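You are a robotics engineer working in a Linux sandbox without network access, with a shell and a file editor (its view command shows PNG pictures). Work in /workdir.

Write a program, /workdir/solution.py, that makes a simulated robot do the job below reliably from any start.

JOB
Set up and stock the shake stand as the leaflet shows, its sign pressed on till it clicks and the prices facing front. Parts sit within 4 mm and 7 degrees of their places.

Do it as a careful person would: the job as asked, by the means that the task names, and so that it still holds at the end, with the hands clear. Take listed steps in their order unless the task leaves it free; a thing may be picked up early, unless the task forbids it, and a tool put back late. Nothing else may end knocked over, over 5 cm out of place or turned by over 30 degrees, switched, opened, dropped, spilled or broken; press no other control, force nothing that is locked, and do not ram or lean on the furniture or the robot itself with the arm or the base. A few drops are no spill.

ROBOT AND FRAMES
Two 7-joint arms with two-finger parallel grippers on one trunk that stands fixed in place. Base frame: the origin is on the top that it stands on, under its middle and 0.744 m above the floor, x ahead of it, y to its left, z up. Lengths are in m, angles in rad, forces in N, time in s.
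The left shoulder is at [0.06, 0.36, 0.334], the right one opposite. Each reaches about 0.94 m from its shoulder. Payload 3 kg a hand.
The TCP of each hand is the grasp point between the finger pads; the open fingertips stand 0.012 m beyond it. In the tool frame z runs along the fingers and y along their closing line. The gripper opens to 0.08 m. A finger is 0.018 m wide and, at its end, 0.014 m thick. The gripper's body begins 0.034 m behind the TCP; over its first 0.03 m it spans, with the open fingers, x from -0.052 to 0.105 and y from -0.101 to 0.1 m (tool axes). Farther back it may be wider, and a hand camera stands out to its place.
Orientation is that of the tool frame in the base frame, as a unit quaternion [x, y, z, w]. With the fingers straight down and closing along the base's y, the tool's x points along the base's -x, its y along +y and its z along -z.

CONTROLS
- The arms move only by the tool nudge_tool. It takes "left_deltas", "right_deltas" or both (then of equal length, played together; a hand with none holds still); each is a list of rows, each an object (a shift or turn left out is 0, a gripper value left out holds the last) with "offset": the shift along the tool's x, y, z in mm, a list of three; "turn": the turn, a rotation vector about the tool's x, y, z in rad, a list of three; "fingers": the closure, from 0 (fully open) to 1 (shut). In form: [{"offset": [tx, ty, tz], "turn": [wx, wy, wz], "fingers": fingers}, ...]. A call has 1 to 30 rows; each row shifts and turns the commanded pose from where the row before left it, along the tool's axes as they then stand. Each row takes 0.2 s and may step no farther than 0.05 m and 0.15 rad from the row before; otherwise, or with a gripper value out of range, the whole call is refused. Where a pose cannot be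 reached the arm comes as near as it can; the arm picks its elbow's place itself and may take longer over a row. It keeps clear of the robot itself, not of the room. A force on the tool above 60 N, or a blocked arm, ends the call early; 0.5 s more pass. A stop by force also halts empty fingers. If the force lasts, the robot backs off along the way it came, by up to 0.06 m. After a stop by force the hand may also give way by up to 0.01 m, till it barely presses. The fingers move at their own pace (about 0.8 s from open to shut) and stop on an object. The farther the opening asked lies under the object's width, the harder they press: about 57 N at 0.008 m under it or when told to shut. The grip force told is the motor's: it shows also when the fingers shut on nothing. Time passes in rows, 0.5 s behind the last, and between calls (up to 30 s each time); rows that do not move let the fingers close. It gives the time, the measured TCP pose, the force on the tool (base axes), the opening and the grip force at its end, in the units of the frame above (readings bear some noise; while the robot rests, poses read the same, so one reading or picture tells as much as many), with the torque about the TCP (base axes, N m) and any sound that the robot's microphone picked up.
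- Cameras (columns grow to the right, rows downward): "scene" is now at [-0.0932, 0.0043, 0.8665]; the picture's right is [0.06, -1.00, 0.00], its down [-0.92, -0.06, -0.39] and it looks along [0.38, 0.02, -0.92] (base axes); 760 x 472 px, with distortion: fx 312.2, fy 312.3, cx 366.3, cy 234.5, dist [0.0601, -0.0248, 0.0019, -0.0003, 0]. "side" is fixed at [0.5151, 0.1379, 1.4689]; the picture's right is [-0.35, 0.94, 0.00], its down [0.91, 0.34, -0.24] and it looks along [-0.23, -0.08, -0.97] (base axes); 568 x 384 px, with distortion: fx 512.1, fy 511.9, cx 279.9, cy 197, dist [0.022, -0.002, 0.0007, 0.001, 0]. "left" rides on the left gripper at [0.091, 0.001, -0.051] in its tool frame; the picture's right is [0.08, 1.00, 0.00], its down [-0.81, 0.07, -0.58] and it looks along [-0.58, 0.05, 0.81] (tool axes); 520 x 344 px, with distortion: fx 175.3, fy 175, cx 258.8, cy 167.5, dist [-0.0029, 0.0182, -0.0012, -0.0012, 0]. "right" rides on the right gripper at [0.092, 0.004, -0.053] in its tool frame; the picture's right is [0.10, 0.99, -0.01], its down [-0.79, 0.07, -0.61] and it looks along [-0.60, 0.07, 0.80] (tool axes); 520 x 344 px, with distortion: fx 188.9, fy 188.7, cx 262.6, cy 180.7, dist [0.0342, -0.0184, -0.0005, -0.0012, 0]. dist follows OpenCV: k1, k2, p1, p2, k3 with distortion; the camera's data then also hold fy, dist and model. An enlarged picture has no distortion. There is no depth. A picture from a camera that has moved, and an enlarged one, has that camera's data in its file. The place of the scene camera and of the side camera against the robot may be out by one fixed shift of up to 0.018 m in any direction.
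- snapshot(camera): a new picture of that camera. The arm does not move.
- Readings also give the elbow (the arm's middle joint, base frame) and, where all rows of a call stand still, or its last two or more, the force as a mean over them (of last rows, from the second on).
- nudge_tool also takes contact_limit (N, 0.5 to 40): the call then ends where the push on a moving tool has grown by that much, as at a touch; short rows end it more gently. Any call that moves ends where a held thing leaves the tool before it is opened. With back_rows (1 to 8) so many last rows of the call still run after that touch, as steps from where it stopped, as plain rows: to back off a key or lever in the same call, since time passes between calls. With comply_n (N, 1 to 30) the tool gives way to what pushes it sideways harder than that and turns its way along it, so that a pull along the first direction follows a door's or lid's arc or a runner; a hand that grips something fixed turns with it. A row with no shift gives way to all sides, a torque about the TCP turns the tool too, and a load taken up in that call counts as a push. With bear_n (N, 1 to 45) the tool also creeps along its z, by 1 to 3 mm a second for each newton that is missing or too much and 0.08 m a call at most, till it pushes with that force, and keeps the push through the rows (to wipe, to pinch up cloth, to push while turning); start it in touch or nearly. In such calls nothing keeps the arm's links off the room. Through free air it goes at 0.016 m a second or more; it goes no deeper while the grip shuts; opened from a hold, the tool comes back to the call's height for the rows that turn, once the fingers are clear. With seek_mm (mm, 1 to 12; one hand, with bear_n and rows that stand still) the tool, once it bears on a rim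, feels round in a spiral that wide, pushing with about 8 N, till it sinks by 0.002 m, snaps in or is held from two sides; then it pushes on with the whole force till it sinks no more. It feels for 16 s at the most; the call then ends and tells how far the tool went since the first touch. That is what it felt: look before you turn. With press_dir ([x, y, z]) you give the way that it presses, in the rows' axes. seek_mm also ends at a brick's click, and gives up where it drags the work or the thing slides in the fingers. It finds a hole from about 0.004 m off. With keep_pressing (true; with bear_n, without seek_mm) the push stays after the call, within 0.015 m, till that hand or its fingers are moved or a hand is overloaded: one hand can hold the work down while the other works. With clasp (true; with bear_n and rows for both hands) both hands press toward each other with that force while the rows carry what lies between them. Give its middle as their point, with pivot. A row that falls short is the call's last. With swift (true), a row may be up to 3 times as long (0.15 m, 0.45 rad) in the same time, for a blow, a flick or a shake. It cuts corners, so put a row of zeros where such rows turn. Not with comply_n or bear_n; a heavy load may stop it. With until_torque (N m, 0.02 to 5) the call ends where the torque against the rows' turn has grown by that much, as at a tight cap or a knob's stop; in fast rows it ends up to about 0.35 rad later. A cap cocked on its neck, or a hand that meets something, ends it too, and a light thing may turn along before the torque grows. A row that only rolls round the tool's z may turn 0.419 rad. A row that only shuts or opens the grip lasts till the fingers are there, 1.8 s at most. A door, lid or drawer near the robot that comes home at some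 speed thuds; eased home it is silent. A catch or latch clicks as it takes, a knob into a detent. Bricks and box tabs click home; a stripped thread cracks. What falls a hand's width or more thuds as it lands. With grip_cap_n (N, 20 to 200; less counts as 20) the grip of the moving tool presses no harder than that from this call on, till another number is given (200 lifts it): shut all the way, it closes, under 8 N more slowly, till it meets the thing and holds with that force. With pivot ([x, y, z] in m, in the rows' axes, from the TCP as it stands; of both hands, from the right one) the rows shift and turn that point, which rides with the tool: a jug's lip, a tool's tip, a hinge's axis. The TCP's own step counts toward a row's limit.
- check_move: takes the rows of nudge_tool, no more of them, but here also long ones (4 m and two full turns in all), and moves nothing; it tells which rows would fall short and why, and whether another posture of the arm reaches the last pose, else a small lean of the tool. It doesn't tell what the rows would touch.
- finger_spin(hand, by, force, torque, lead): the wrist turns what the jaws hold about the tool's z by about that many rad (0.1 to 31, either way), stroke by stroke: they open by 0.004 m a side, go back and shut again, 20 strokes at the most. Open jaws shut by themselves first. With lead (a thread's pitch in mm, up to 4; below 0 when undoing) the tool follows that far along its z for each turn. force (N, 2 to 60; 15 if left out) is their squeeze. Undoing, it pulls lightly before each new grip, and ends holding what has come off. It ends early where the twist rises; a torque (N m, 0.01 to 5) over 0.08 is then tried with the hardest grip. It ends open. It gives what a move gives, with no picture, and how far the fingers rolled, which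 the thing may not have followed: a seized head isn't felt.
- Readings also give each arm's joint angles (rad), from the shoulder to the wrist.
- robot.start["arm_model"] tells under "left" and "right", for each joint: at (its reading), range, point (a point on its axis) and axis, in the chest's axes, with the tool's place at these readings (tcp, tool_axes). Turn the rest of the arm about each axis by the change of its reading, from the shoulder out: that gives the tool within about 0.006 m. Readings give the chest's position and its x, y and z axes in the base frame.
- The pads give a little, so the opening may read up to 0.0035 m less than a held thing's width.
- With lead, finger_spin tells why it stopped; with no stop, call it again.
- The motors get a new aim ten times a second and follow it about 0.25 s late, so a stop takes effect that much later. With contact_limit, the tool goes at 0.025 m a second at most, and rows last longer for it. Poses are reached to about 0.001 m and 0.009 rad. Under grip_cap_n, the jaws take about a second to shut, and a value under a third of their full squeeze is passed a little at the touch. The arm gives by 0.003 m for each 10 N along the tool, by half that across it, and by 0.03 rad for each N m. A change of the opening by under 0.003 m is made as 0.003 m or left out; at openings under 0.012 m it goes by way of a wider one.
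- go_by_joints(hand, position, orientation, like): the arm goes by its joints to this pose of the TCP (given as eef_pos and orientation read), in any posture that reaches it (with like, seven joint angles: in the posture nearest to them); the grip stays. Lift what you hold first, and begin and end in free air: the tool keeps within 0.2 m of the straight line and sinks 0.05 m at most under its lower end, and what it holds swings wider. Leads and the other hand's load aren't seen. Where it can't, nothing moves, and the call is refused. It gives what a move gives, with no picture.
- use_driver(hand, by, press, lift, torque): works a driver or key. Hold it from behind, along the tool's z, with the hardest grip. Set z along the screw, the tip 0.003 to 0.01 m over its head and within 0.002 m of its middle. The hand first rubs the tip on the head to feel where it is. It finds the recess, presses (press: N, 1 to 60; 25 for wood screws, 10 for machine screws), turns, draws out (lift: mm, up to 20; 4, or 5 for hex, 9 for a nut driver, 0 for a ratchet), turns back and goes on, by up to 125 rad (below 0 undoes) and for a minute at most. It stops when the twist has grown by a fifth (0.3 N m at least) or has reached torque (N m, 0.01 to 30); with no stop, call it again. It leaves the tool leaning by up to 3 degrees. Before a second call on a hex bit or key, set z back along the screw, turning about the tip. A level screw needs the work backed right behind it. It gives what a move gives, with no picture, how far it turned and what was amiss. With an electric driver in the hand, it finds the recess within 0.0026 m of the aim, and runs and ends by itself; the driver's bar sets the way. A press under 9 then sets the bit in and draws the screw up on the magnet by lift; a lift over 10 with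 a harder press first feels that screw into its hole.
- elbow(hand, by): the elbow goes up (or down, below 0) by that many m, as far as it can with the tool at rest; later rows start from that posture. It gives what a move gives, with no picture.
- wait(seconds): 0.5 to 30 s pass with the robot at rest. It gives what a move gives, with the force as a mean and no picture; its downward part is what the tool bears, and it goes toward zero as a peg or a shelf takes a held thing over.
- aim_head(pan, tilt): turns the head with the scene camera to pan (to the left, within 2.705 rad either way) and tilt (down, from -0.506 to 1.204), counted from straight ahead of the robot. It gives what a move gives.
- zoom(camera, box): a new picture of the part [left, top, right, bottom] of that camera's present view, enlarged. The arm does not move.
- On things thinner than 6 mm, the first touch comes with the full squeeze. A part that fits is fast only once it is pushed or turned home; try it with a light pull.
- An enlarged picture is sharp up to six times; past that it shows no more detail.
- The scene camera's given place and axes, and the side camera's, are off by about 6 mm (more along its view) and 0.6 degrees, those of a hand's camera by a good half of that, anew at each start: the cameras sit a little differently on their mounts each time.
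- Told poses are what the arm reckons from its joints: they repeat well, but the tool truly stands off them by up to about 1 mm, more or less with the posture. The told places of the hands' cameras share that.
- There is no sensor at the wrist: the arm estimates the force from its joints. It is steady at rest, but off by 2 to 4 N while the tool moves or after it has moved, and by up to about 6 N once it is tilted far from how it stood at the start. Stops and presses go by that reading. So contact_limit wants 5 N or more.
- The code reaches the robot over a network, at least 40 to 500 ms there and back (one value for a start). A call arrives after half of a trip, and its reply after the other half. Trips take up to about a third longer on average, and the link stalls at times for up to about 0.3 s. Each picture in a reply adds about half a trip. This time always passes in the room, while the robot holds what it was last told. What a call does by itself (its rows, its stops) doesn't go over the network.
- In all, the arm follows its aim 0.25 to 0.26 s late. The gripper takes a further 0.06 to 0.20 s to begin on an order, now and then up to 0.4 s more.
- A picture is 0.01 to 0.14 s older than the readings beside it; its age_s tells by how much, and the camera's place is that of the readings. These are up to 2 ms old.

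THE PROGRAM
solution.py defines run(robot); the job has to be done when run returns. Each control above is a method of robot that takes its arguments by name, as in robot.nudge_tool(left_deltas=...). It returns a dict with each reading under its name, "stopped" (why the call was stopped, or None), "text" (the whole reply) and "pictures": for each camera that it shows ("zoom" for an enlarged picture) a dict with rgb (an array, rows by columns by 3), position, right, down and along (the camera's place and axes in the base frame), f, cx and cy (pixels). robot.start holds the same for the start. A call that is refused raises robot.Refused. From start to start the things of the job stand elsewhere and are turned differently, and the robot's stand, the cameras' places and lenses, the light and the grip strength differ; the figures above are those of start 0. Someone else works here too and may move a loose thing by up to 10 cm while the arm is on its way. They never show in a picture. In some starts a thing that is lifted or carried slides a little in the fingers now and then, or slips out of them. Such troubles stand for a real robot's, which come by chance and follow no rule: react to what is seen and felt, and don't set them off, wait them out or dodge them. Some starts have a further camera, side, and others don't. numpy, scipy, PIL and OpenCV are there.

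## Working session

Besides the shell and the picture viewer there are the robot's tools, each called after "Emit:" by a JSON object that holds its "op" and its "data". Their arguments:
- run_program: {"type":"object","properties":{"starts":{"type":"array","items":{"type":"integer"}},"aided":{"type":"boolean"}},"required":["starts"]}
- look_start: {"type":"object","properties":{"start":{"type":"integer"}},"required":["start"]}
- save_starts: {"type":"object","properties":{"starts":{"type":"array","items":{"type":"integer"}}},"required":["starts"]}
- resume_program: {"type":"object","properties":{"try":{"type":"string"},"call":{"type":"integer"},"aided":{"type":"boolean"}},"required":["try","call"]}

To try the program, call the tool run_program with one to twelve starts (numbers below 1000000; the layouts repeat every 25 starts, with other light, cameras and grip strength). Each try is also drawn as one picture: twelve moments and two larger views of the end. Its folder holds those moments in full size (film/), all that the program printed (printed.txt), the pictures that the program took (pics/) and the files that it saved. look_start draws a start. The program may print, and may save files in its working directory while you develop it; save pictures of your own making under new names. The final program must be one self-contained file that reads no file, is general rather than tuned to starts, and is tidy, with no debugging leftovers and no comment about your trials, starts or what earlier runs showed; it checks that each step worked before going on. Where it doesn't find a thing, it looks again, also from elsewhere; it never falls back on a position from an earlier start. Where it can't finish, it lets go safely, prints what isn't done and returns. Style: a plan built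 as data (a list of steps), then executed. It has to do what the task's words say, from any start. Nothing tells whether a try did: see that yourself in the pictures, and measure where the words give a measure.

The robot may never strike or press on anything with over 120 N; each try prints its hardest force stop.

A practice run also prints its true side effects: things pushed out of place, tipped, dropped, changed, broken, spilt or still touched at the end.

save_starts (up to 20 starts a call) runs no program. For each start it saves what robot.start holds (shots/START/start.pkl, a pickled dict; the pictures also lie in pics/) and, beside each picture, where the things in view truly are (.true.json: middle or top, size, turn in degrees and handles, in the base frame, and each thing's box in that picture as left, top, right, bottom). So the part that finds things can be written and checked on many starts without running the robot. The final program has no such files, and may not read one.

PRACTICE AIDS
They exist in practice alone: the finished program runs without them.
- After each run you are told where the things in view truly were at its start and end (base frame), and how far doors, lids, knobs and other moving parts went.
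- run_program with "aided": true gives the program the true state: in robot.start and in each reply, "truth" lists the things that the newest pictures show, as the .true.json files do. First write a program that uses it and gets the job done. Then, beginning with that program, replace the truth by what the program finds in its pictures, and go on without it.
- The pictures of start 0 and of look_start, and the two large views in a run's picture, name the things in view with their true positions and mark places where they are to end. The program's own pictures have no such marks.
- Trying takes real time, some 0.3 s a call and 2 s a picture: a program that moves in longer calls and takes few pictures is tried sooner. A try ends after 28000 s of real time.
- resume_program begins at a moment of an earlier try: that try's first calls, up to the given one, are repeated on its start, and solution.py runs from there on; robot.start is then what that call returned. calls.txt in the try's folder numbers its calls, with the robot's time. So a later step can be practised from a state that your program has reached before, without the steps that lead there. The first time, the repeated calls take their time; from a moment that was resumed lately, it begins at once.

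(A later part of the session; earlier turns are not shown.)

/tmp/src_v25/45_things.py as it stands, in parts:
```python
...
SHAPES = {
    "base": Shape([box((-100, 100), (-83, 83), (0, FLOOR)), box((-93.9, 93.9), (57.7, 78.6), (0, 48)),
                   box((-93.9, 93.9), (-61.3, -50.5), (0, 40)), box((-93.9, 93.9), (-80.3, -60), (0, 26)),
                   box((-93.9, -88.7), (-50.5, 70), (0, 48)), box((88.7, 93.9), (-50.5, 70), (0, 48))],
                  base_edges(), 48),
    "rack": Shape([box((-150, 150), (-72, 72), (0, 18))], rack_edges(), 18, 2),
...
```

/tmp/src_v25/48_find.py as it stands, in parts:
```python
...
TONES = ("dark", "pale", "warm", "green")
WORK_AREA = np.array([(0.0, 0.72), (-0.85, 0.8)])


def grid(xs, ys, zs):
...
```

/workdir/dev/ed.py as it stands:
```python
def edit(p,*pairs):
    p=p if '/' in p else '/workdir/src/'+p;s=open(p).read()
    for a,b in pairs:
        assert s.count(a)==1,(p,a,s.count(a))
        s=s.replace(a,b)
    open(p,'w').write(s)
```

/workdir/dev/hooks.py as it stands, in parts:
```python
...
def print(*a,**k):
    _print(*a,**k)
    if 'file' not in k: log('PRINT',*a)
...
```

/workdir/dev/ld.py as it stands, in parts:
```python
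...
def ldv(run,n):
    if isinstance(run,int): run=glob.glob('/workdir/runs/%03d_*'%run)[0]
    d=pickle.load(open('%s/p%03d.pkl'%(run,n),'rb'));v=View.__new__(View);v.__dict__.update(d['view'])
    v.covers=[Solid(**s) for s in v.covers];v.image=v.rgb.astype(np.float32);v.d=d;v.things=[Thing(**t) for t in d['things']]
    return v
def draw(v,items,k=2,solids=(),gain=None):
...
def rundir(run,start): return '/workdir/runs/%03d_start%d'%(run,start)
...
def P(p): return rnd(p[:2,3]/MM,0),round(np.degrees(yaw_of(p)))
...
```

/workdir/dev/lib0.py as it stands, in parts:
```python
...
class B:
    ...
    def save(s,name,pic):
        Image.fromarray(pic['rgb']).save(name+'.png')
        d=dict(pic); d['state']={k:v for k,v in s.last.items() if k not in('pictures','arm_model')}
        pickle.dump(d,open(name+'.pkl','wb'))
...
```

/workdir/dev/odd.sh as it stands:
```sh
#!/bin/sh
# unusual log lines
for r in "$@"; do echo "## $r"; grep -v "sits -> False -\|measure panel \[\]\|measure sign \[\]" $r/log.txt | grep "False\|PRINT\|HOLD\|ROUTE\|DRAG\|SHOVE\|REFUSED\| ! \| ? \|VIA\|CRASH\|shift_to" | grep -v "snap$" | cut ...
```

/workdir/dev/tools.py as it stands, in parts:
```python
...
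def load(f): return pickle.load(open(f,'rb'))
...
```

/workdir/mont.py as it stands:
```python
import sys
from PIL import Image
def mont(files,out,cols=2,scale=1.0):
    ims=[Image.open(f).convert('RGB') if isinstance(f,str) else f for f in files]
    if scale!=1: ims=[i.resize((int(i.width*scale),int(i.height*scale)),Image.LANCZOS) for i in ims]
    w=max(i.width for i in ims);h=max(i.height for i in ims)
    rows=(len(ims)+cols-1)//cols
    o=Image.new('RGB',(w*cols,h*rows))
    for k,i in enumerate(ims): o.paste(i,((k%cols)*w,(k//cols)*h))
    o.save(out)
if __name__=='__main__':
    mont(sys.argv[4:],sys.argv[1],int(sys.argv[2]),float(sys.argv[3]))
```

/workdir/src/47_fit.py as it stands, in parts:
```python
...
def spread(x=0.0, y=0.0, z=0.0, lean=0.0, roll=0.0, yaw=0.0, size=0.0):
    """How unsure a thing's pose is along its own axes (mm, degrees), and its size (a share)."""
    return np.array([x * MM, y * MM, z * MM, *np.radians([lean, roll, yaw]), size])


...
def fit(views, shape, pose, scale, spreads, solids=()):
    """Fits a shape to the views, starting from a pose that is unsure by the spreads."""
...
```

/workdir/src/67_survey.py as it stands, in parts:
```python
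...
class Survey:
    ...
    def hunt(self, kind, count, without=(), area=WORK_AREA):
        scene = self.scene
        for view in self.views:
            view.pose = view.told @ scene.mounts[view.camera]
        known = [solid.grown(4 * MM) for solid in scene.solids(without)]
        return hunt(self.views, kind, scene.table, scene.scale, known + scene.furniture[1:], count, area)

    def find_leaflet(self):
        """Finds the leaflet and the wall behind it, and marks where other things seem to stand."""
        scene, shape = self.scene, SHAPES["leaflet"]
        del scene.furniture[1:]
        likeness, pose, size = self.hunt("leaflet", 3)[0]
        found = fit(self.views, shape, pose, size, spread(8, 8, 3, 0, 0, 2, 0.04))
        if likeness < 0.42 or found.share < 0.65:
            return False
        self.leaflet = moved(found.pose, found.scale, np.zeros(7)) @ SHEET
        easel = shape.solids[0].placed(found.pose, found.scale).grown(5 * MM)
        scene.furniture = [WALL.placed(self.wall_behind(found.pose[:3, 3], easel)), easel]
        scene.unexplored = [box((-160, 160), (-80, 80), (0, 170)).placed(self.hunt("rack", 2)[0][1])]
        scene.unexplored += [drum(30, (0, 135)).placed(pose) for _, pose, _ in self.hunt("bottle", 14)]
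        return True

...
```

```bash
cd /workdir && cat src/50_rig.py src/60_motion.py src/77_room.py
```

```text
# ---------------------------------------------------------------------------
# The robot's controls
# ---------------------------------------------------------------------------

FULL_OPENING = 0.08


class Rig:
    """Calls the robot and keeps its latest readings."""

    def __init__(self, robot):
        self.robot = robot
        self.readings = robot.start
        self.arms = {hand: Arm(hand, robot.start) for hand in HANDS}
        self.trunk = Obstacles(trunk_solids(self.arms.values()))
        self.feet = Obstacles(feet_solids(self.arms.values()))
        self.aims = {hand: self.pose(hand) for hand in HANDS}
        self.sounds = ""

    def call(self, control, **arguments):
        try:
            reply = getattr(self.robot, control)(**arguments)
        except self.robot.Refused as refusal:
            raise NoWay(f"{control} was refused: {refusal}") from refusal
        if "left_eef_pos" in reply:
            self.readings = reply
        self.sounds += str(reply.get("heard") or "")
        return reply

    def pose(self, hand):
        pose = shift(*self.readings[f"{hand}_eef_pos"])
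        pose[:3, :3] = Rotation.from_quat(self.readings[f"{hand}_orientation"]).as_matrix()
        return pose

    def joints(self, hand):
        return np.array(self.readings[f"{hand}_joint angles"])

    def opening(self, hand):
        return self.readings[f"{hand}_opening"]

    def force(self, hand):
        return np.array(self.readings[f"{hand}_contact_force"])

    @staticmethod
    def rows(start, poses, speed):
        """Rows that lead through the poses at about that speed."""
        rows = []
        for pose in poses:
            distance, angle = gap_between(start, pose)
            count = int(max(distance / (0.2 * speed), angle / 0.12)) + 1
            stages = [blend(start, pose, k / count) for k in range(count + 1)]
            for a, b in zip(stages, stages[1:]):
                step = inverse(a) @ b
                rows.append({"offset": (step[:3, 3] / MM).tolist(), "turn": rotation_vector(step).tolist()})
            start = pose
        return rows

    def nudge(self, hand, rows, **options):
        return self.call("nudge_tool", **{f"{hand}_deltas": rows}, **options)

    def glide(self, hand, *poses, speed=0.1, **options):
        """Moves the tool straight through the poses; tells whether nothing stopped it."""
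        rows = self.rows(self.aims[hand], poses, speed) + [{}]
        for first in range(0, len(rows), 30):
            if self.nudge(hand, rows[first:first + 30], **options)["stopped"]:
                self.aims[hand] = self.pose(hand)
                return False
        return self.arrived(hand, poses[-1])

    def arrived(self, hand, aim):
        distance, angle = gap_between(self.pose(hand), aim)
        there = distance < 0.004 and angle < 0.03
        self.aims[hand] = aim if there else self.pose(hand)
        return there

    def swing(self, hand, goal, halvings=3):
        """Moves straight by the joints, in legs that keep the tool near a line; tells whether it kept to them."""
        arm, start = self.arms[hand], self.joints(hand)
        poses = arm.frames(np.linspace(start, goal, 13))[:, 7]
        track, end = poses[:, :3, 3], poses[-1]
        bulge = np.linalg.norm(track - np.linspace(track[0], track[-1], 13), axis=1).max()
        if not halvings or (bulge < 0.15 and track[:, 2].min() > track[[0, -1], 2].min() - 0.035):
            with suppress(NoWay):
                reply = self.call("go_by_joints", hand=hand, position=end[:3, 3].tolist(), like=goal.tolist(),
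                                  orientation=Rotation.from_matrix(end[:3, :3]).as_quat().tolist())
                if not self.arrived(hand, end) and reply["stopped"]:
                    raise Trouble(f"the {hand} arm was stopped: {reply['stopped']}")
                return self.stands_like(hand, goal)
        if halvings:
            return self.swing(hand, (start + goal) / 2, halvings - 1) and self.swing(hand, goal, halvings - 1)
        return self.glide(hand, *poses[4::4]) and self.stands_like(hand, goal)

    def stands_like(self, hand, joints):
        """Whether all the arm's links are close to where that posture has them."""
        here, there = Arm.balls(self.arms[hand].frames([self.joints(hand), joints]))
        return np.linalg.norm(here - there, axis=1).max() < 0.06

    def set_opening(self, hand, opening, **options):
        closure = float(np.clip(1 - opening / FULL_OPENING, 0, 1))
        self.nudge(hand, [{"fingers": closure}, {}], **options)


# ---------------------------------------------------------------------------
# Free space and paths
# ---------------------------------------------------------------------------

SELF_GAP = 0.012
FOLD_GAP = 0.035
ARM_GAP = 0.045
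LINK_GAP = 0.012
TRAVEL_GAP = 0.022
CRUISE = 0.14
JOINT_WEIGHT = np.array([1.0, 1.0, 0.8, 0.8, 0.5, 0.5, 0.25])
LINK_RADII = LINK_BALLS[:, 4] * MM


def ball_gaps(points_a, radii_a, points_b, radii_b):
    """Least gap between two sets of balls, for each posture."""
    square = ((points_a ** 2).sum(-1)[..., :, None] + (points_b ** 2).sum(-1)[..., None, :]
              - 2 * points_a @ np.swapaxes(points_b, -1, -2))
    return (np.sqrt(np.maximum(square, 0)) - radii_a[:, None] - radii_b).min(axis=(-1, -2))


class Space:
    """The room that one arm has, with a given load, among given solids."""

    def __init__(self, rig, hand, solids, load=(), other_joints=None):
        self.arm = rig.arms[hand]
        self.things, self.trunk, self.feet = Obstacles(solids), rig.trunk, rig.feet
        balls = np.concatenate([HAND_BALLS, FINGER_SWEEP, *[np.pad(part.points(), ((0, 0), (0, 1))) for part in load]])
        self.points, self.radii = balls[:, :3], balls[:, 3]
        other = other_hand(hand)
        frames = rig.arms[other].frames(rig.joints(other) if other_joints is None else other_joints)
        other_balls = np.concatenate([HAND_BALLS[HAND_BALLS[:, 3] > 0.015], [[0, 0, -0.03, 0.06]]])
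        self.other_points = np.concatenate([Arm.balls(frames)[0], apply(frames[0, 7], other_balls[:, :3])])
        self.other_radii = np.concatenate([LINK_RADII, other_balls[:, 3]]) + ARM_GAP - SELF_GAP

    def hand_gap(self, poses):
        """Gap from the hand and its load to the things, for each tool pose."""
        points = carried_points(np.reshape(poses, (-1, 4, 4)), self.points)
        return (self.things.distance(points) - self.radii).min(axis=1)

    def finger_gap(self, poses, opening):
        """Gap from the bare hand, at that opening, to the things."""
        balls = np.concatenate([HAND_BALLS, finger_balls(opening)])
        return (self.things.distance(carried_points(poses, balls[:, :3])) - balls[:, 3]).min(axis=1)

    def hand_trunk_gap(self, poses):
        points = carried_points(np.reshape(poses, (-1, 4, 4)), self.points)
        return (self.trunk.distance(points) - self.radii).min(axis=1)

    def link_gaps(self, frames):
        """Gaps from the links to the things, and from the arm to the rest of the robot."""
        links, hand = Arm.balls(frames), carried_points(frames[:, 7], self.points)
        number = LINK_BALLS[:, 0]
        moving, wrist, shoulder = number >= 3, number >= 5, number <= 2
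        far_from_hand = (number <= 4) | ((number == 5) & (LINK_BALLS[:, 3] < -100))
        to_things = (self.things.distance(links[:, moving]) - LINK_RADII[moving]).min(axis=1)
        to_robot = np.minimum.reduce([
            (self.trunk.distance(links[:, moving]) - LINK_RADII[moving]).min(axis=1),
            ball_gaps(links[:, wrist], LINK_RADII[wrist], links[:, shoulder], LINK_RADII[shoulder]),
            ball_gaps(hand, self.radii, links[:, far_from_hand], LINK_RADII[far_from_hand]),
            ball_gaps(links, LINK_RADII, self.other_points, self.other_radii),
            ball_gaps(hand, self.radii, self.other_points, self.other_radii)])
        return to_things, to_robot

    def fold_gap(self, frames):
        """Gap from the forearm and the gripper to the shoulder and the arms' feet."""
        links, number = Arm.balls(frames), LINK_BALLS[:, 0]
        hand = np.concatenate([HAND_BALLS + [0, 0, 0, 0.01], FINGER_SWEEP])
        points = np.concatenate([links[:, number >= 5], carried_points(frames[:, 7], hand[:, :3])], axis=1)
        radii = np.concatenate([LINK_RADII[number >= 5], hand[:, 3]])
        return np.minimum(ball_gaps(points, radii, links[:, number <= 2], LINK_RADII[number <= 2]),
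                          (self.feet.distance(points) - radii).min(axis=1))

    def travel_room(self, joints):
        """How much more room each posture has than free travel needs."""
        frames = self.arm.frames(joints)
        to_things, to_robot = self.link_gaps(frames)
        return np.minimum.reduce([np.minimum(to_things, self.hand_gap(frames[:, 7])) - TRAVEL_GAP,
                                  np.minimum(to_robot, self.hand_trunk_gap(frames[:, 7])) - SELF_GAP,
                                  self.fold_gap(frames) - FOLD_GAP])

    def postures(self, pose):
        """Unlike postures in which the arm has room to reach a pose."""
        if self.hand_trunk_gap(pose)[0] < SELF_GAP:
            return []
        joints = self.arm.postures(pose)
        joints = joints[np.unique(np.round(joints / 0.2), axis=0, return_index=True)[1]]
        return joints[np.isfinite(self.strain(joints))] if len(joints) else []

    def best_posture(self, poses, near, joints):
        """The best way from one of the postures through a chain of close poses: its cost and its last posture."""
        if self.hand_trunk_gap(poses).min() < SELF_GAP:
            return np.inf, None
        strain = np.zeros(len(joints))
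        for pose in poses:
            if len(joints):
                joints, reached = self.arm.follow(joints, pose)
                strain = np.maximum(strain, self.strain(joints))
                keep = reached & np.isfinite(strain)
                joints, strain = joints[keep], strain[keep]
        if len(joints):
            keep = self.travel_room(joints) > -0.006
            joints, strain = joints[keep], strain[keep]
        if not len(joints):
            return np.inf, None
        cost = strain + 0.25 * joints[:, 2] ** 2 + 0.1 * joints[:, 0] ** 2 + 0.06 * joints[:, 4] ** 2
        if near is not None:
            cost = cost + 0.25 * np.linalg.norm((joints - near) * JOINT_WEIGHT, axis=1)
        return cost.min(), joints[np.argmin(cost)]

    def strain(self, joints):
        """A cost that grows as a posture nears an obstacle, a joint's end or a stretched arm."""
        frames = self.arm.frames(joints)
        to_things, to_robot = self.link_gaps(frames)
        spare = np.array([(to_things - LINK_GAP) / 0.025, (to_robot - SELF_GAP) / 0.02,
                          (self.fold_gap(frames) - FOLD_GAP) / 0.025,
                          self.arm.slack(joints) / 0.17, (joints[:, 3] - 0.75) / 0.4])
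        return np.where(spare.min(axis=0) < 0, np.inf, [1.5, 1.5, 2, 4.5, 1.5] @ np.maximum(1 - spare, 0) ** 2)

    def passes(self, a, b, need):
        count = int(np.abs((b - a) * JOINT_WEIGHT).sum() / 0.05) + 2
        samples = np.linspace(a, b, count)
        return all(self.travel_room(part).min() >= need for part in (samples[::6], samples))

    def path(self, start, goal):
        """Postures that lead from start to goal by straight joint moves, or None."""
        need = min(0.0, self.travel_room(np.array([start, goal])).min() - 0.002)
        trees = [self.raised(end, need) for end in (start, goal)]
        for up, down in sorted(itertools.product(*trees), key=self.crossing_cost):
            if self.passes(up[-1], down[-1], need):
                return self.shortened(up, need) + self.shortened(down, need)[::-1]
        chance = np.random.default_rng(0)
        for attempt in range(1500):
            centre = start + (goal - start) * chance.random()
            aim = centre + chance.normal(size=7) * (0.4 + attempt / 700)
            aim = np.clip(aim, self.arm.low + 0.15, self.arm.high - 0.15)
            if self.travel_room(aim)[0] < 0.01:
                continue
            grown = [self.grow(tree, aim, need) for tree in trees]
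            if all(grown):
                return self.shortened(trees[0][-1] + trees[1][-1][-2::-1], need)
        return None

    def crossing_cost(self, routes):
        """Prefers to cross between two routes' ends above the height of the bottles, and no higher than that."""
        tools = self.arm.frames([route[-1] for route in routes])[:, 7]
        lowest = (carried_points(tools, self.points)[..., 2] - self.radii).min(axis=1)
        far = np.linalg.norm(tools[0, :2, 3] - tools[1, :2, 3]) > 0.05
        return sum(map(len, routes)) + 100 * far * np.maximum(CRUISE - lowest, 0).sum()

    def raised(self, joints, need):
        """Routes that lift the tool straight up from a posture."""
        routes = [[joints]]
        for _ in range(4):
            last = routes[-1][-1]
            (higher,), (reached,) = self.arm.follow(last, shift(z=0.06) @ self.arm.tool(last))
            if not reached or self.arm.slack(higher) < 2 * JOINT_SLACK or not self.passes(last, higher, need):
                break
            routes.append(routes[-1] + [higher])
        return routes

    def grow(self, routes, aim, need):
        """Extends the nearest route toward the aim; tells whether it got there."""
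        route = min(routes, key=lambda r: np.linalg.norm((r[-1] - aim) * JOINT_WEIGHT))
        for share in (1.0, 0.5, 0.2):
            end = route[-1] + (aim - route[-1]) * share
            if self.passes(route[-1], end, need):
                routes.append(route + [end])
                return share == 1.0
        return False

    def shortened(self, route, need):
        short, at = [route[0]], 0
        while at < len(route) - 1:
            at = next(k for k in range(len(route) - 1, at, -1)
                      if k == at + 1 or self.passes(route[at], route[k], need))
            short.append(route[at])
        return short


def other_hand(hand):
    return HANDS[1 - HANDS.index(hand)]


# ---------------------------------------------------------------------------
# Making room, where the base stands too close to the robot or to the furniture
# ---------------------------------------------------------------------------

BEARABLE = 3.2
EASY = 2.4


def seats_in_reach(scene, base_pose, seats, cost):
    """Whether each part could be held in its seat at less than that cost, with the base at that pose."""
    scene = scene.imagined()
    scene.the("base").pose = base_pose
    for seat in seats:
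        seat.settle(scene, seat.parts(scene)[0])
    for seat in reversed(seats):
        (part,) = seat.parts(scene)
        if not within_reach(scene, part, seat.spot(scene), cost):
            return False
        scene.things.remove(part)
    return True


def can_build(scene, base_pose, seats):
    """Whether the parts could be brought to their seats, with the base at that pose. Tickets can always be handed on."""
    scene = scene.imagined()
    scene.the("base").pose = base_pose
    with suppress(NoWay):
        for seat in seats:
            if seat.kind != "ticket":
                seat.settle(scene, next_move(scene, seat.parts(scene), seat.spot(scene)).part)
        return True
    return False


class Slideway:
    """The room that a thing has to slide over the table with its load. From a tight place it may only move away."""

    def __init__(self, scene, thing):
        load = [thing, *scene.resting_on(thing)]
        self.others = Obstacles([*scene.furniture, *scene.solids(load), *trunk_solids(scene.rig.arms.values())])
        self.points = scene.points(thing)
        self.gap = self.others.distance(self.points).min()

    def is_free(self, start, end, count=8):
        offsets = np.linspace(start, end, count)
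        need = np.minimum(self.gap - 0.002 + 0.15 * np.linalg.norm(offsets, axis=1), 0.02)
        return all(self.others.distance(self.points + offsets[:, None]).min(axis=1) > need)

    def routes(self):
        """For each place within reach, the offsets that lead there in the fewest straight steps."""
        steps, newest = np.linspace(-0.24, 0.24, 17), [np.zeros((1, 3))]
        ends = [end for end in grid(steps, steps, [0]) if np.linalg.norm(end) > 0.02 and self.is_free(end, end, 1)]
        for _ in range(3):
            longer = [sorted((np.vstack([route, end]) for route in newest), key=length_of) for end in ends]
            found = [next((route for route in routes if self.is_free(*route[-2:])), None) for routes in longer]
            ends = [end for end, route in zip(ends, found) if route is None]
            newest = [route for route in found if route is not None]
            yield from newest


def length_of(route):
    return np.linalg.norm(np.diff(route, axis=0), axis=1).sum()


def swept_room(scene, route):
    """The room that the base and the hand need for a drag along a route."""
    scene, solids = scene.imagined("bottle"), []
    base = scene.the("base")
    for step in np.diff(route, axis=0):
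        move = best_drag(scene, base, step)
        solids += [solid.placed(pose) for pose in drag_poses(move) for solid in HAND_SOLIDS + CAMERA_SOLIDS]
        solids += [solid.placed(shift(*offset)).grown(0.02)
                   for offset in np.linspace(0, step, 7) for solid in base.solids(scene.scale)[:1]]
        base.pose = move.spot.pose
    return solids


def next_clearing(scene, solids):
    """A move that takes a bottle out of the room that the solids fill, if there is one in it."""
    bottles = [bottle for bottle in scene.every("bottle") if Obstacles(solids).distance(scene.points(bottle)).min() < 0.015]
    for bottle in bottles:
        for spot in resting_spots(scene, bottle, solids):
            if move := best_move(scene, bottle, as_it_stands(bottle), spot, 7):
                return move
    if bottles:
        raise NoWay("no hand can take the bottles out of the base's way")
    return Move()


def route_to_better_place(scene, seats):
    """The offsets by which to drag the base to where the stand is easy to build; none, if it will do where it is."""
    base = scene.the("base")
    if seats_in_reach(scene, base.pose, seats, BEARABLE) and can_build(scene, base.pose, seats):
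        return np.zeros((1, 3))
    bottles = np.array([(bottle.pose - base.pose)[:3, 3] for bottle in scene.every("bottle")])
    routes = sorted(Slideway(bare := scene.imagined("bottle"), bare.the("base")).routes(), key=lambda route: (
        length_of(route) + 0.05 * len(route) + 0.04 * np.sum(np.linalg.norm(bottles - route[-1], axis=1) < 0.17)))
    for cost, route in itertools.product((EASY, BEARABLE), routes):
        goal, cleared = shift(*route[-1]) @ base.pose, scene.imagined()
        with suppress(NoWay):
            if seats_in_reach(scene, goal, seats, cost):
                solids = swept_room(scene, route)
                while move := next_clearing(cleared, solids):
                    move.part.pose, move.part.spot = move.spot.pose, move.spot
                if can_build(cleared, goal, seats):
                    return route
    return np.zeros((1, 3))
```

```bash
cd /workdir && cat dev/off.py | head -30; cat > /tmp/a.py <<'E'
exec(open('/workdir/dev/ld.py').read())
V=[ldv(rundir(34,24),n) for n in (1,2,3,4)]
mont([draw(v,[],1) for v in V],2).save('/tmp/m.png')
E
OMP_NUM_THREADS=1 python /tmp/a.py; grep -h "hunt -> leaflet" runs/03[0-4]*/log.txt | grep -v "0.3[0-9]', [123]" | cut -c1-120 | head -40
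```

```text
import sys,glob,pickle,time; sys.path[:0]=['/workdir/dev','/workdir']
exec(''.join(open(f).read() for f in sorted(glob.glob('/workdir/src/*.py'))))
from tools import truth
class Fake:
    Refused=Exception
    def __init__(s,k): s.start=pickle.load(open(f'/workdir/shots/{k}/start.pkl','rb'))
[20|34|38] hunt -> leaflet [('0.73', 574.0, -262.0), ('0.33', 610.0, -463.0), ('0.31', 572.0, -72.0)]
[20|28|28] hunt -> leaflet [('0.71', 627.0, -132.0), ('0.42', 478.0, -11.0), ('0.41', 310.0, 130.0)]
[20|34|48] hunt -> leaflet [('0.78', 617.0, -194.0), ('0.36', 472.0, -43.0), ('0.33', 612.0, -384.0)]
[20|27|40] hunt -> leaflet [('0.87', 537.0, -226.0), ('0.39', 77.0, -90.0), ('0.36', 426.0, -17.0)]
[20|31|38] hunt -> leaflet [('0.69', 598.0, -362.0), ('0.38', 428.0, -2.0), ('0.37', 566.0, -34.0)]
[22|31|41] hunt -> leaflet [('0.54', 666.0, -421.0), ('0.37', 547.0, -153.0), ('0.37', 432.0, -110.0)]
[23|42|40] hunt -> leaflet [('0.70', 610.0, -269.0), ('0.40', 110.0, -102.0), ('0.37', 612.0, -474.0)]Traceback (most recent call last):
    format = EXTENSION[ext]
             ~~~~~~~~~^^^^^
KeyError: ''

The above exception was the direct cause of the following exception:

Traceback (most recent call last):
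  File "/tmp/a.py", line 3, in <module>
    mont([draw(v,[],1) for v in V],2).save('/tmp/m.png')
    ~~~~^^^^^^^^^^^^^^^^^^^^^^^^^^^^^
  File "/workdir/mont.py", line 10, in mont
    o.save(out)
    ~~~~~~^^^^^
ValueError: unknown file extension: 
```

```bash
cd /workdir && cat mont.py; cat > /tmp/a.py <<'E'
exec(open('/workdir/dev/ld.py').read())
V=[ldv(rundir(34,24),n) for n in (1,2,3,4)]
mont([draw(v,[],1) for v in V],'/tmp/m.png',2)
E
OMP_NUM_THREADS=1 python /tmp/a.py; grep -h -m1 "hunt -> leaflet" runs/03[0-4]*/log.txt | cut -c1-100 | awk '{print $5,$8}' | tr -d "[(',\n" 
```

```text
import sys
from PIL import Image
def mont(files,out,cols=2,scale=1.0):
    ims=[Image.open(f).convert('RGB') if isinstance(f,str) else f for f in files]
    if scale!=1: ims=[i.resize((int(i.width*scale),int(i.height*scale)),Image.LANCZOS) for i in ims]
    w=max(i.width for i in ims);h=max(i.height for i in ims)
    rows=(len(ims)+cols-1)//cols
    o=Image.new('RGB',(w*cols,h*rows))
    for k,i in enumerate(ims): o.paste(i,((k%cols)*w,(k//cols)*h))
    o.save(out)
if __name__=='__main__':
    mont(sys.argv[4:],sys.argv[1],int(sys.argv[2]),float(sys.argv[3]))
0.60 0.380.75 0.360.67 0.360.76 0.370.73 0.330.87 0.400.70 0.370.76 0.330.71 0.420.64 0.330.72 0.380.72 0.380.58 0.400.80 0.360.78 0.360.77 0.430.77 0.380.70 0.370.75 0.330.64 0.340.71 0.380.61 0.390.87 0.390.69 0.380.56 0.350.66 0.380.54 0.370.36 0.360.73 0.390.84 0.360.70 0.400.65 0.39
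```

View /tmp/m.png

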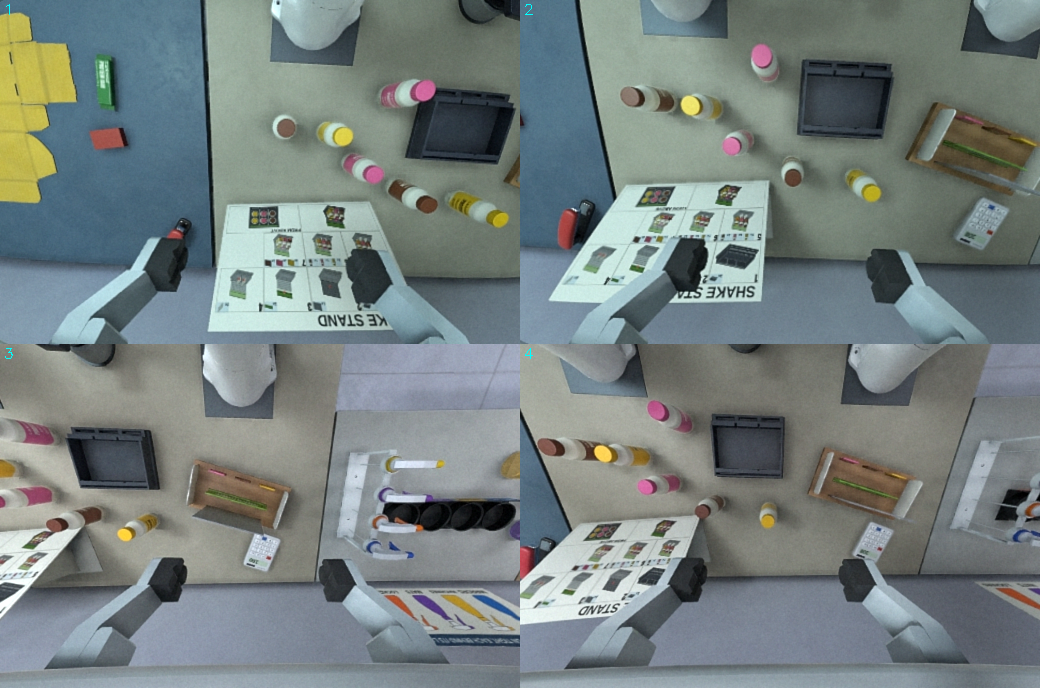

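```bash
cd /workdir && cat > /tmp/a.py <<'E'
exec(open('/workdir/dev/ld.py').read())
V=[ldv(rundir(34,24),n) for n in (1,2,3,4)]
r=hunt(V,'leaflet',-0.005,1.0,(),3,np.array([(0.5,0.7),(-0.45,-0.25)]))
print([(round(a,2),P(p),round(s,3)) for a,p,s in r])
f=fit(V,SHAPES['leaflet'],r[0][1],r[0][2],spread(8, 8, 3, 0, 0, 2, 0.04));print(f.share,P(f.pose),f.scale)
t=time.time();r=hunt(V,'leaflet',-0.005,1.0,(),8);print(time.time()-t)
print([(round(a,2),P(p),round(s,3)) for a,p,s in r])
E
OMP_NUM_THREADS=1 python /tmp/a.py; python - <<'E'
import json,glob
L=[]
for f in glob.glob('/workdir/shots/*/pics/*scene.true.json'):
    d=json.load(open(f))
    T=d if isinstance(d,list) else d.get('things',d)
    for t in T:
        if 'leaflet' in t['name'] and t['name'].startswith('stand'): L.append((int(f.split('/')[3])%25,t.get('centre'),t.get('yaw')))
for l in sorted({l[0]:l for l in L}.values()): print(l,end=' ')
E
```

```text
[(np.float64(0.47), ([598.0, -351.0], -83), np.float64(0.974)), (np.float64(0.26), ([575.0, -250.0], 35), np.float64(1.013)), (np.float64(0.24), ([555.0, -465.0], -48), np.float64(1.047))]
0.860248447204969 ([594.0, -346.0], -85) 0.9293807702734204
4.638718128204346
[(np.float64(0.47), ([598.0, -350.0], -83), np.float64(0.976)), (np.float64(0.36), ([257.0, -174.0], 138), np.float64(0.991)), (np.float64(0.36), ([341.0, -8.0], 164), np.float64(0.991)), (np.float64(0.35), ([177.0, 17.0], -10), np.float64(1.028)), (np.float64(0.35), ([198.0, -166.0], 113), np.float64(0.95)), (np.float64(0.34), ([234.0, 76.0], -39), np.float64(1.086)), (np.float64(0.33), ([335.0, -134.0], 179), np.float64(0.927)), (np.float64(0.32), ([422.0, -66.0], -149), np.float64(1.087))]
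(0, [0.515, -0.3, 0.12], -94.0) (1, [0.599, -0.169, 0.138], -89.0) (2, [0.649, -0.168, 0.122], -89.0) (3, [0.628, -0.252, 0.135], -91.0) (4, [0.631, -0.23, 0.136], -89.0) (5, [0.63, -0.555, 0.14], -90.0) (6, [0.598, -0.243, 0.119], -99.0) (7, [0.602, -0.161, 0.129], -85.0) (8, [0.629, -0.128, 0.134], -84.0) (9, [0.609, -0.273, 0.126], -92.0) (10, [0.656, -0.22, 0.12], -86.0) (11, [0.669, -0.233, 0.141], -88.0) 
```

```bash
cd /workdir && cat > /tmp/a.py <<'E'
exec(open('/workdir/dev/ld.py').read())
for r in sorted(glob.glob('/workdir/runs/03[014]_*')):
    V=[ldv(r,n) for n in (1,2,3,4)]
    out=[]
    for a,p,s in hunt(V,'leaflet',-0.005,1.0,(),5,np.array([(0.35,0.75),(-0.85,0.8)])):
        f=fit(V,SHAPES['leaflet'],p,s,spread(8, 8, 3, 0, 0, 2, 0.04));out.append('%.2f/%.2f/%.2f'%(a,f.share,f.firmness))
    print(r[-11:],*out)
E
OMP_NUM_THREADS=1 python /tmp/a.py
```

```text
030_start12 0.62/0.81/0.72 0.30/0.46/0.25 0.30/0.48/0.39 0.28/0.40/0.37 0.27/0.36/0.32
030_start13 0.75/0.89/0.84 0.33/0.41/0.36 0.32/0.28/0.22 0.30/0.40/0.33 0.30/0.33/0.21
030_start14 0.67/0.88/0.81 0.36/0.50/0.37 0.35/0.43/0.42 0.33/0.31/0.27 0.32/0.44/0.39
030_start15 0.76/0.88/0.87 0.37/0.43/0.34 0.37/0.30/0.24 0.36/0.47/0.37 0.35/0.40/0.33
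030_start16 0.72/0.75/0.71 0.34/0.37/0.35 0.33/0.45/0.40 0.32/0.41/0.37 0.30/0.28/0.23
030_start17 0.87/0.92/0.81 0.40/0.24/0.22 0.39/0.32/0.29 0.38/0.36/0.31 0.37/0.42/0.36
031_start29 0.71/0.86/0.85 0.36/0.29/0.24 0.36/0.36/0.33 0.33/0.41/0.40 0.32/0.42/0.35
031_start32 0.75/0.75/0.74 0.34/0.33/0.29 0.33/0.30/0.27 0.32/0.46/0.40 0.31/0.38/0.32
031_start33 0.72/0.97/0.96 0.42/0.33/0.24 0.37/0.30/0.28 0.37/0.27/0.25 0.36/0.32/0.28
031_start34 0.63/0.91/0.88 0.33/0.31/0.24 0.31/0.44/0.42 0.30/0.39/0.36 0.29/0.43/0.38
031_start37 0.72/0.85/0.81 0.35/0.44/0.36 0.34/0.40/0.29 0.33/0.40/0.39 0.28/0.30/0.26
031_start38 0.72/0.96/0.95 0.39/0.44/0.42 0.38/0.34/0.29 0.34/0.45/0.37 0.33/0.56/0.53
031_start39 0.58/0.85/0.80 0.38/0.43/0.35 0.36/0.28/0.28 0.34/0.49/0.43 0.30/0.31/0.25
031_start41 0.80/0.88/0.78 0.36/0.43/0.33 0.33/0.45/0.40 0.32/0.43/0.36 0.30/0.30/0.27
031_start42 0.79/0.82/0.73 0.36/0.30/0.29 0.36/0.36/0.33 0.34/0.29/0.29 0.33/0.33/0.29
034_start18 0.61/0.87/0.85 0.34/0.32/0.23 0.33/0.54/0.42 0.32/0.32/0.29 0.32/0.39/0.32
034_start19 0.87/0.92/0.86 0.37/0.47/0.42 0.36/0.28/0.25 0.35/0.54/0.41 0.35/0.49/0.43
034_start20 0.69/0.85/0.75 0.38/0.41/0.34 0.37/0.34/0.32 0.37/0.22/0.18 0.35/0.29/0.22
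034_start21 0.55/0.91/0.87 0.34/0.35/0.25 0.32/0.48/0.43 0.31/0.35/0.26 0.30/0.32/0.27
034_start22 0.66/0.97/0.97 0.38/0.35/0.30 0.37/0.35/0.29 0.33/0.34/0.25 0.31/0.32/0.27
034_start23 0.54/0.92/0.88 0.39/0.32/0.29 0.37/0.30/0.29 0.37/0.25/0.17 0.37/0.25/0.20
034_start24 0.46/0.86/0.85 0.36/0.29/0.25 0.34/0.35/0.33 0.32/0.20/0.16 0.31/0.37/0.28
034_start54 0.75/0.79/0.77 0.37/0.36/0.27 0.35/0.37/0.29 0.34/0.32/0.29 0.33/0.37/0.34
034_start57 0.84/0.89/0.84 0.35/0.40/0.31 0.35/0.39/0.38 0.34/0.34/0.26 0.32/0.42/0.33
034_start59 0.70/0.90/0.85 0.38/0.46/0.41 0.35/0.41/0.27 0.35/0.38/0.31 0.32/0.31/0.28
034_start62 0.65/0.84/0.82 0.40/0.39/0.34 0.37/0.51/0.42 0.33/0.44/0.40 0.33/0.24/0.10
```

```bash
cd /workdir && W=260 dev/odd.sh runs/034_start62 runs/034_start54 runs/034_start57 | grep -v "touch" | head -60
```

```text
## runs/034_start62
[38|79|104]    ! go_by_joints stopped (right hand): the arm was blocked None
[38|79|104] PRINT find the base: the left arm was stopped: stopped (right hand): the arm was blocked; the commanded pose is now the measured one
[74|145|162]    REFUSED go_by_joints was refused: it found no way there; nothing moved left [1.749, -0.684, 0.094, 1.682, -0.74, 0.661, -1.391] [1.839, -0.684, 0.564, 1.884, -0.814, -0.017, -1.429]
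[135|281|675] route_to_better_place -> ([161.0, 120.0, -3.0], -95) ROUTE [[30.0, -120.0], [150.0, -120.0]]
[188|413|788] drag DRAG left base ([161.0, 120.0, -3.0], -95) ([191.0, -0.0, -3.0], -95) [97.0, 32.0, 36.0] 0.2
[206|449|819] drag DRAG left base ([188.0, 3.0, -3.0], -95) ([311.0, -0.0, -3.0], -95) [-0.0, 72.0, 36.0] 0.2
[270|564|943] shift_to -> [0.4, -0.4, 3.0] [-0.05, -0.15, -0.13] [-0.4, 0.0, -0.7]
[301|620|1013] sink -> False left [0.3, 0.4, 35.8] open 0.0033 F [-1.7, 0.0, 3.7]
[304|623|1019] sink -> False left [0.2, -0.1, 34.7] open 0.0033 F [-2.0, -0.5, 2.0]
[307|627|1025] sink -> False left [-0.5, 0.3, 34.5] open 0.0033 F [-1.7, -0.4, 1.7]
[310|631|1031] sink -> False left [0.2, -0.1, 34.8] open 0.0033 F [-1.7, -0.3, 1.5]
[357|710|1126]   measure bottle [67] False 0.65/0.35 moved [-0.2, -0.1, -1.3] [-0.1, -0.4, 0.0] 
[357|710|1126] measure_hold HOLD
[554|1117|1551] sink -> False left [0.2, 0.8, 8.9] open 0.0488 F [2.0, -1.9, 1.2]
[577|1152|1585] PRINT The stand is set up and stocked.
## runs/034_start54
[75|140|653] route_to_better_place -> ([184.0, 40.0, -7.0], -91) ROUTE [[120.0, 0.0]]
[92|198|696] drag DRAG left base ([184.0, 40.0, -7.0], -91) ([304.0, 40.0, -7.0], -91) [-0.0, 69.0, 34.0] 0.1
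[109|227|720] PRINT see that the hands can get at the base: the base did not come along
[131|261|908] route_to_better_place -> ([245.0, 40.0, -7.0], -91) ROUTE [[60.0, 0.0]]
[131|261|912] drag DRAG left base ([245.0, 40.0, -7.0], -91) ([305.0, 40.0, -7.0], -91) [-0.0, 69.0, 34.0] 0.1
[175|382|1058] sits -> False [3.8, 0.5]
[175|382|1058] shove SHOVE panel
[185|396|1071] shift_to -> [-0.7, 1.9, 3.2] [-0.17, -0.07, 0.0] [0.6, -0.5, 0.4]
[208|438|1120]    REFUSED go_by_joints was refused: it found no way there; nothing moved left [-0.054, 0.148, -0.382, 2.73, -2.683, -0.435, 0.421] [-0.182, -0.648, 0.031, 2.887, -2.317, -0.14, -0.424]
[211|443|1125]    REFUSED go_by_joints was refused: it found no way there; nothing moved left [-0.178, -0.649, 0.021, 2.89, -2.295, -0.14, -0.457] [0.659, -0.348, 0.106, 2.675, 0.257, 0.711, -1.023]
[212|443|1125]    REFUSED go_by_joints was refused: it found no way there; nothing moved left [-0.178, -0.649, 0.021, 2.89, -2.295, -0.14, -0.457] [0.24, -0.499, 0.063, 2.782, -1.019, 0.285, -0.74]
[223|459|1147] shift_to -> [-0.2, 2.5, 5.4] [-0.39, 0.09, -0.09] [0.3, -0.3, 0.0]
[272|544|1235]    REFUSED go_by_joints was refused: it found no way there; nothing moved left [-0.346, 0.129, -0.511, 2.721, -2.379, -0.325, 1.279] [0.193, -0.166, -0.098, 2.652, -1.194, 0.291, 1.14]
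[424|822|1537]    ! nudge_tool stopped in row 4 (right hand): the held thing left the tool None
[424|822|1537] PRINT put in the middle ticket: the ticket slipped out of the fingers
[487|929|1638]    REFUSED go_by_joints was refused: it found no way there; nothing moved right [0.684, 1.297, 0.883, 1.145, 0.014, 1.059, 1.374] [0.599, 0.526, 0.423, 0.863, -0.761, 0.494, -0.015]
[498|948|1661] sink -> False left [-0.6, -0.3, 12.2] open 0.0456 F [0.6, 1.6, 2.6]
[501|951|1666] sink -> False left [0.7, 0.3, 12.2] open 0.0456 F [-0.7, 1.7, 1.8]
[504|954|1671] sink -> False left [-0.1, 0.4, 11.9] open 0.0456 F [-0.9, 0.8, 2.0]
[507|958|1676] sink -> False left [-0.2, -0.6, 11.8] open 0.0456 F [-0.5, 1.5, 4.7]
[510|961|1681] sink -> False left [0.6, 0.0, 12.0] open 0.0456 F [-0.4, 1.2, 2.5]
[513|964|1686] sink -> False left [-0.6, -0.2, 12.2] open 0.0456 F [-1.8, 0.5, 3.4]
[516|967|1691] sink -> False left [-0.1, 0.7, 11.7] open 0.0456 F [-1.5, 1.8, 3.1]
[519|971|1696] sink -> False left [-0.5, -0.1, 11.9] open 0.0456 F [-0.2, 1.5, 2.8]
[522|974|1701] sink -> False left [0.3, -0.4, 11.8] open 0.0456 F [1.3, 1.0, 3.0]
[525|977|1705] measure_hold HOLD
[591|1075|1802] PRINT The stand is set up and stocked.
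## runs/034_start57
[74|159|630] route_to_better_place -> ([289.0, 181.0, -4.0], -88) ROUTE [[120.0, 30.0]]
[132|308|779] drag DRAG left base ([289.0, 181.0, -4.0], -88) ([409.0, 211.0, -4.0], -88) [-0.0, 72.0, 36.0] 0.9
[152|347|808] PRINT see that the hands can get at the base: the base did not come along
[175|388|988] route_to_better_place -> ([337.0, 192.0, -4.0], -88) ROUTE [[30.0, -60.0]]
[175|388|989] drag DRAG left base ([337.0, 192.0, -4.0], -88) ([367.0, 132.0, -4.0], -88) [96.0, 32.0, 36.0] 0.2
[208|481|1073] sink -> False left [0.2, 0.2, 34.0] open 0.0032 F [0.2, -2.1, -2.1]
[211|484|1079] sink -> False left [-0.2, -0.3, 35.3] open 0.0032 F [-1.8, 0.0, -4.5]
[214|488|1085] sink -> False left [0.3, 0.4, 35.6] open 0.0032 F [-0.2, -1.6, -0.5]
[217|493|1092] sink -> False left [0.4, -0.1, 28.0] open 0.0032 F [0.5, 0.0, -4.5]
[220|497|1098] sink -> False left [-1.1, 0.2, 29.0] open 0.0032 F [-0.8, 0.4, -2.8]
[223|501|1105] sink -> False left [0.5, -0.0, 29.4] open 0.0032 F [-1.1, -0.9, -1.8]
[226|506|1112] sink -> False left [-0.2, 0.1, 29.4] open 0.0032 F [1.7, -0.5, -2.0]
[229|510|1118] sink -> False left [-0.3, 0.4, 29.6] open 0.0032 F [0.1, 0.8, -4.8]
[232|514|1125] sink -> False left [-0.1, 0.5, 29.0] open 0.0032 F [1.3, 0.2, -4.1]
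[235|518|1131] measure_hold HOLD
```

```bash
cd /workdir && python - <<'E'
exec(open('/workdir/dev/ed.py').read())
edit('src/67_survey.py',('''        likeness, pose, size = self.hunt("leaflet", 3)[0]
        found = fit(self.views, shape, pose, size, spread(8, 8, 3, 0, 0, 2, 0.04))
        if likeness < 0.42 or found.share < 0.65:
''','''        found = max((fit(self.views, shape, pose, size, spread(8, 8, 3, 0, 0, 2, 0.04))
                     for _, pose, size in self.hunt("leaflet", 7, area=FAR_SIDE)), key=lambda found: found.share)
        if found.share < 0.65:
'''))
edit('src/48_find.py',('''WORK_AREA = np.array([(0.0, 0.72), (-0.85, 0.8)])
''','''WORK_AREA = np.array([(0.0, 0.72), (-0.85, 0.8)])
FAR_SIDE = np.array([(0.35, 0.75), (-0.85, 0.8)])
'''))
E
cat dev/ed.py; sed -n 1,14p runs/034_start62/log.txt | cut -c1-200; sed -n 34,42p runs/034_start62/calls.txt | cut -c1-330; grep -n "" runs/034_start62/swings.txt | sed -n 14,24p
```

```text
def edit(p,*pairs):
    p=p if '/' in p else '/workdir/src/'+p;s=open(p).read()
    for a,b in pairs:
        assert s.count(a)==1,(p,a,s.count(a))
        s=s.replace(a,b)
    open(p,'w').write(s)
[2|0|1] carry_out ===== draw the hands in
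[4|5|3] carry_out ===== find the leaflet
[20|32|27] hunt -> leaflet [('0.65', 630.0, -264.0), ('0.39', 111.0, 56.0), ('0.38', 194.0, 6.0)]
[20|32|32] hunt -> rack [('0.69', 391.0, 273.0), ('0.54', 387.0, 276.0)]
[20|32|36] hunt -> bottle [('0.88', 347.0, 31.0), ('0.85', 196.0, -184.0), ('0.81', 441.0, -20.0), ('0.71', 245.0, -314.0), ('0.68', 467.0, -210.0), ('0.68', 303.0, -220.0), ('0.36', 641.0, -615.0), (
[20|32|36] carry_out ===== find the base
[20|32|43] hunt -> base [('0.77', 160.0, 114.0), ('0.39', 382.0, 209.0)]
[23|47|55] fit_support -> 5 0.75 ([170.0, 116.0, -5.0], 85) 1.072
[23|47|56] fit_support -> 5 0.96 ([162.0, 117.0, -5.0], -95) 1.073
[23|47|57] fit_support -> 5 0.95 ([162.0, 117.0, -5.0], -95) 1.073
[23|47|58] fit_support -> 5 0.74 ([170.0, 116.0, -5.0], 85) 1.072
[23|47|58] locate -> LOCATE base True ([162.0, 117.0, -5.0], -95)
[26|53|68] fit_support -> 6 0.91 ([164.0, 119.0, -5.0], -95) 1.083
[30|61|74] fit_support -> 7 0.89 ([156.0, 121.0, -5.0], -95) 1.091
34 67.7 s zoom
35 73.4 s go_by_joints
36 75.8 s go_by_joints
37 77.9 s go_by_joints
38 79.3 s go_by_joints
39 81.6 s go_by_joints
40 83.9 s go_by_joints
41 86.2 s go_by_joints
42 88.5 s go_by_joints
14:left [0.686, 0.202, 0.717, 2.293, -0.216, 1.47, -1.192] [0.796, -0.267, 0.368, 2.799, 0.155, 0.947, -3.166] 3.6
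15:left [0.798, -0.269, 0.367, 2.8, 0.154, 0.944, -3.168] [1.301, -0.484, -0.021, 2.136, -0.321, 1.171, -2.229] 5.9
16:left [1.279, -0.483, -0.005, 2.135, -0.309, 1.169, -2.239] [1.803, -0.7, -0.409, 1.471, -0.795, 1.398, -1.289] 2.4
17:left [1.73, -0.679, -0.4, 1.473, -0.73, 1.367, -1.321] [1.781, -0.682, 0.086, 1.678, -0.771, 0.674, -1.376] 2.1
18:left [1.745, -0.682, 0.098, 1.681, -0.738, 0.658, -1.391] [1.831, -0.684, 0.572, 1.883, -0.813, -0.018, -1.43] 1.4
19:left [1.773, -0.716, 0.204, 1.703, -0.7, 0.538, -1.318] [1.03, -0.612, 0.153, 1.802, -0.525, 0.728, -0.988] 2.3
20:left [1.014, -0.614, 0.161, 1.806, -0.513, 0.717, -0.995] [0.286, -0.508, 0.102, 1.902, -0.35, 0.919, -0.659] 2.3
21:left [0.283, -0.51, 0.103, 1.904, -0.347, 0.913, -0.658] [-0.458, -0.405, 0.052, 2.002, -0.174, 1.106, -0.329] 2.3
22:left [-0.447, -0.407, 0.042, 2.004, -0.182, 1.107, -0.321] [-1.2, -0.3, 0.0, 2.1, 0.0, 1.3, 0.0] 2.3
23:right [-1.162, -0.298, -0.033, 2.1, -0.007, 1.299, 0.005] [-0.428, -0.596, 0.13, 2.314, -0.04, 1.751, -0.333] 2.2
24:right [-0.405, -0.593, 0.112, 2.313, -0.045, 1.751, -0.323] [0.212, -0.32, 0.275, 2.079, 0.24, 1.688, 0.45] 2.5
```

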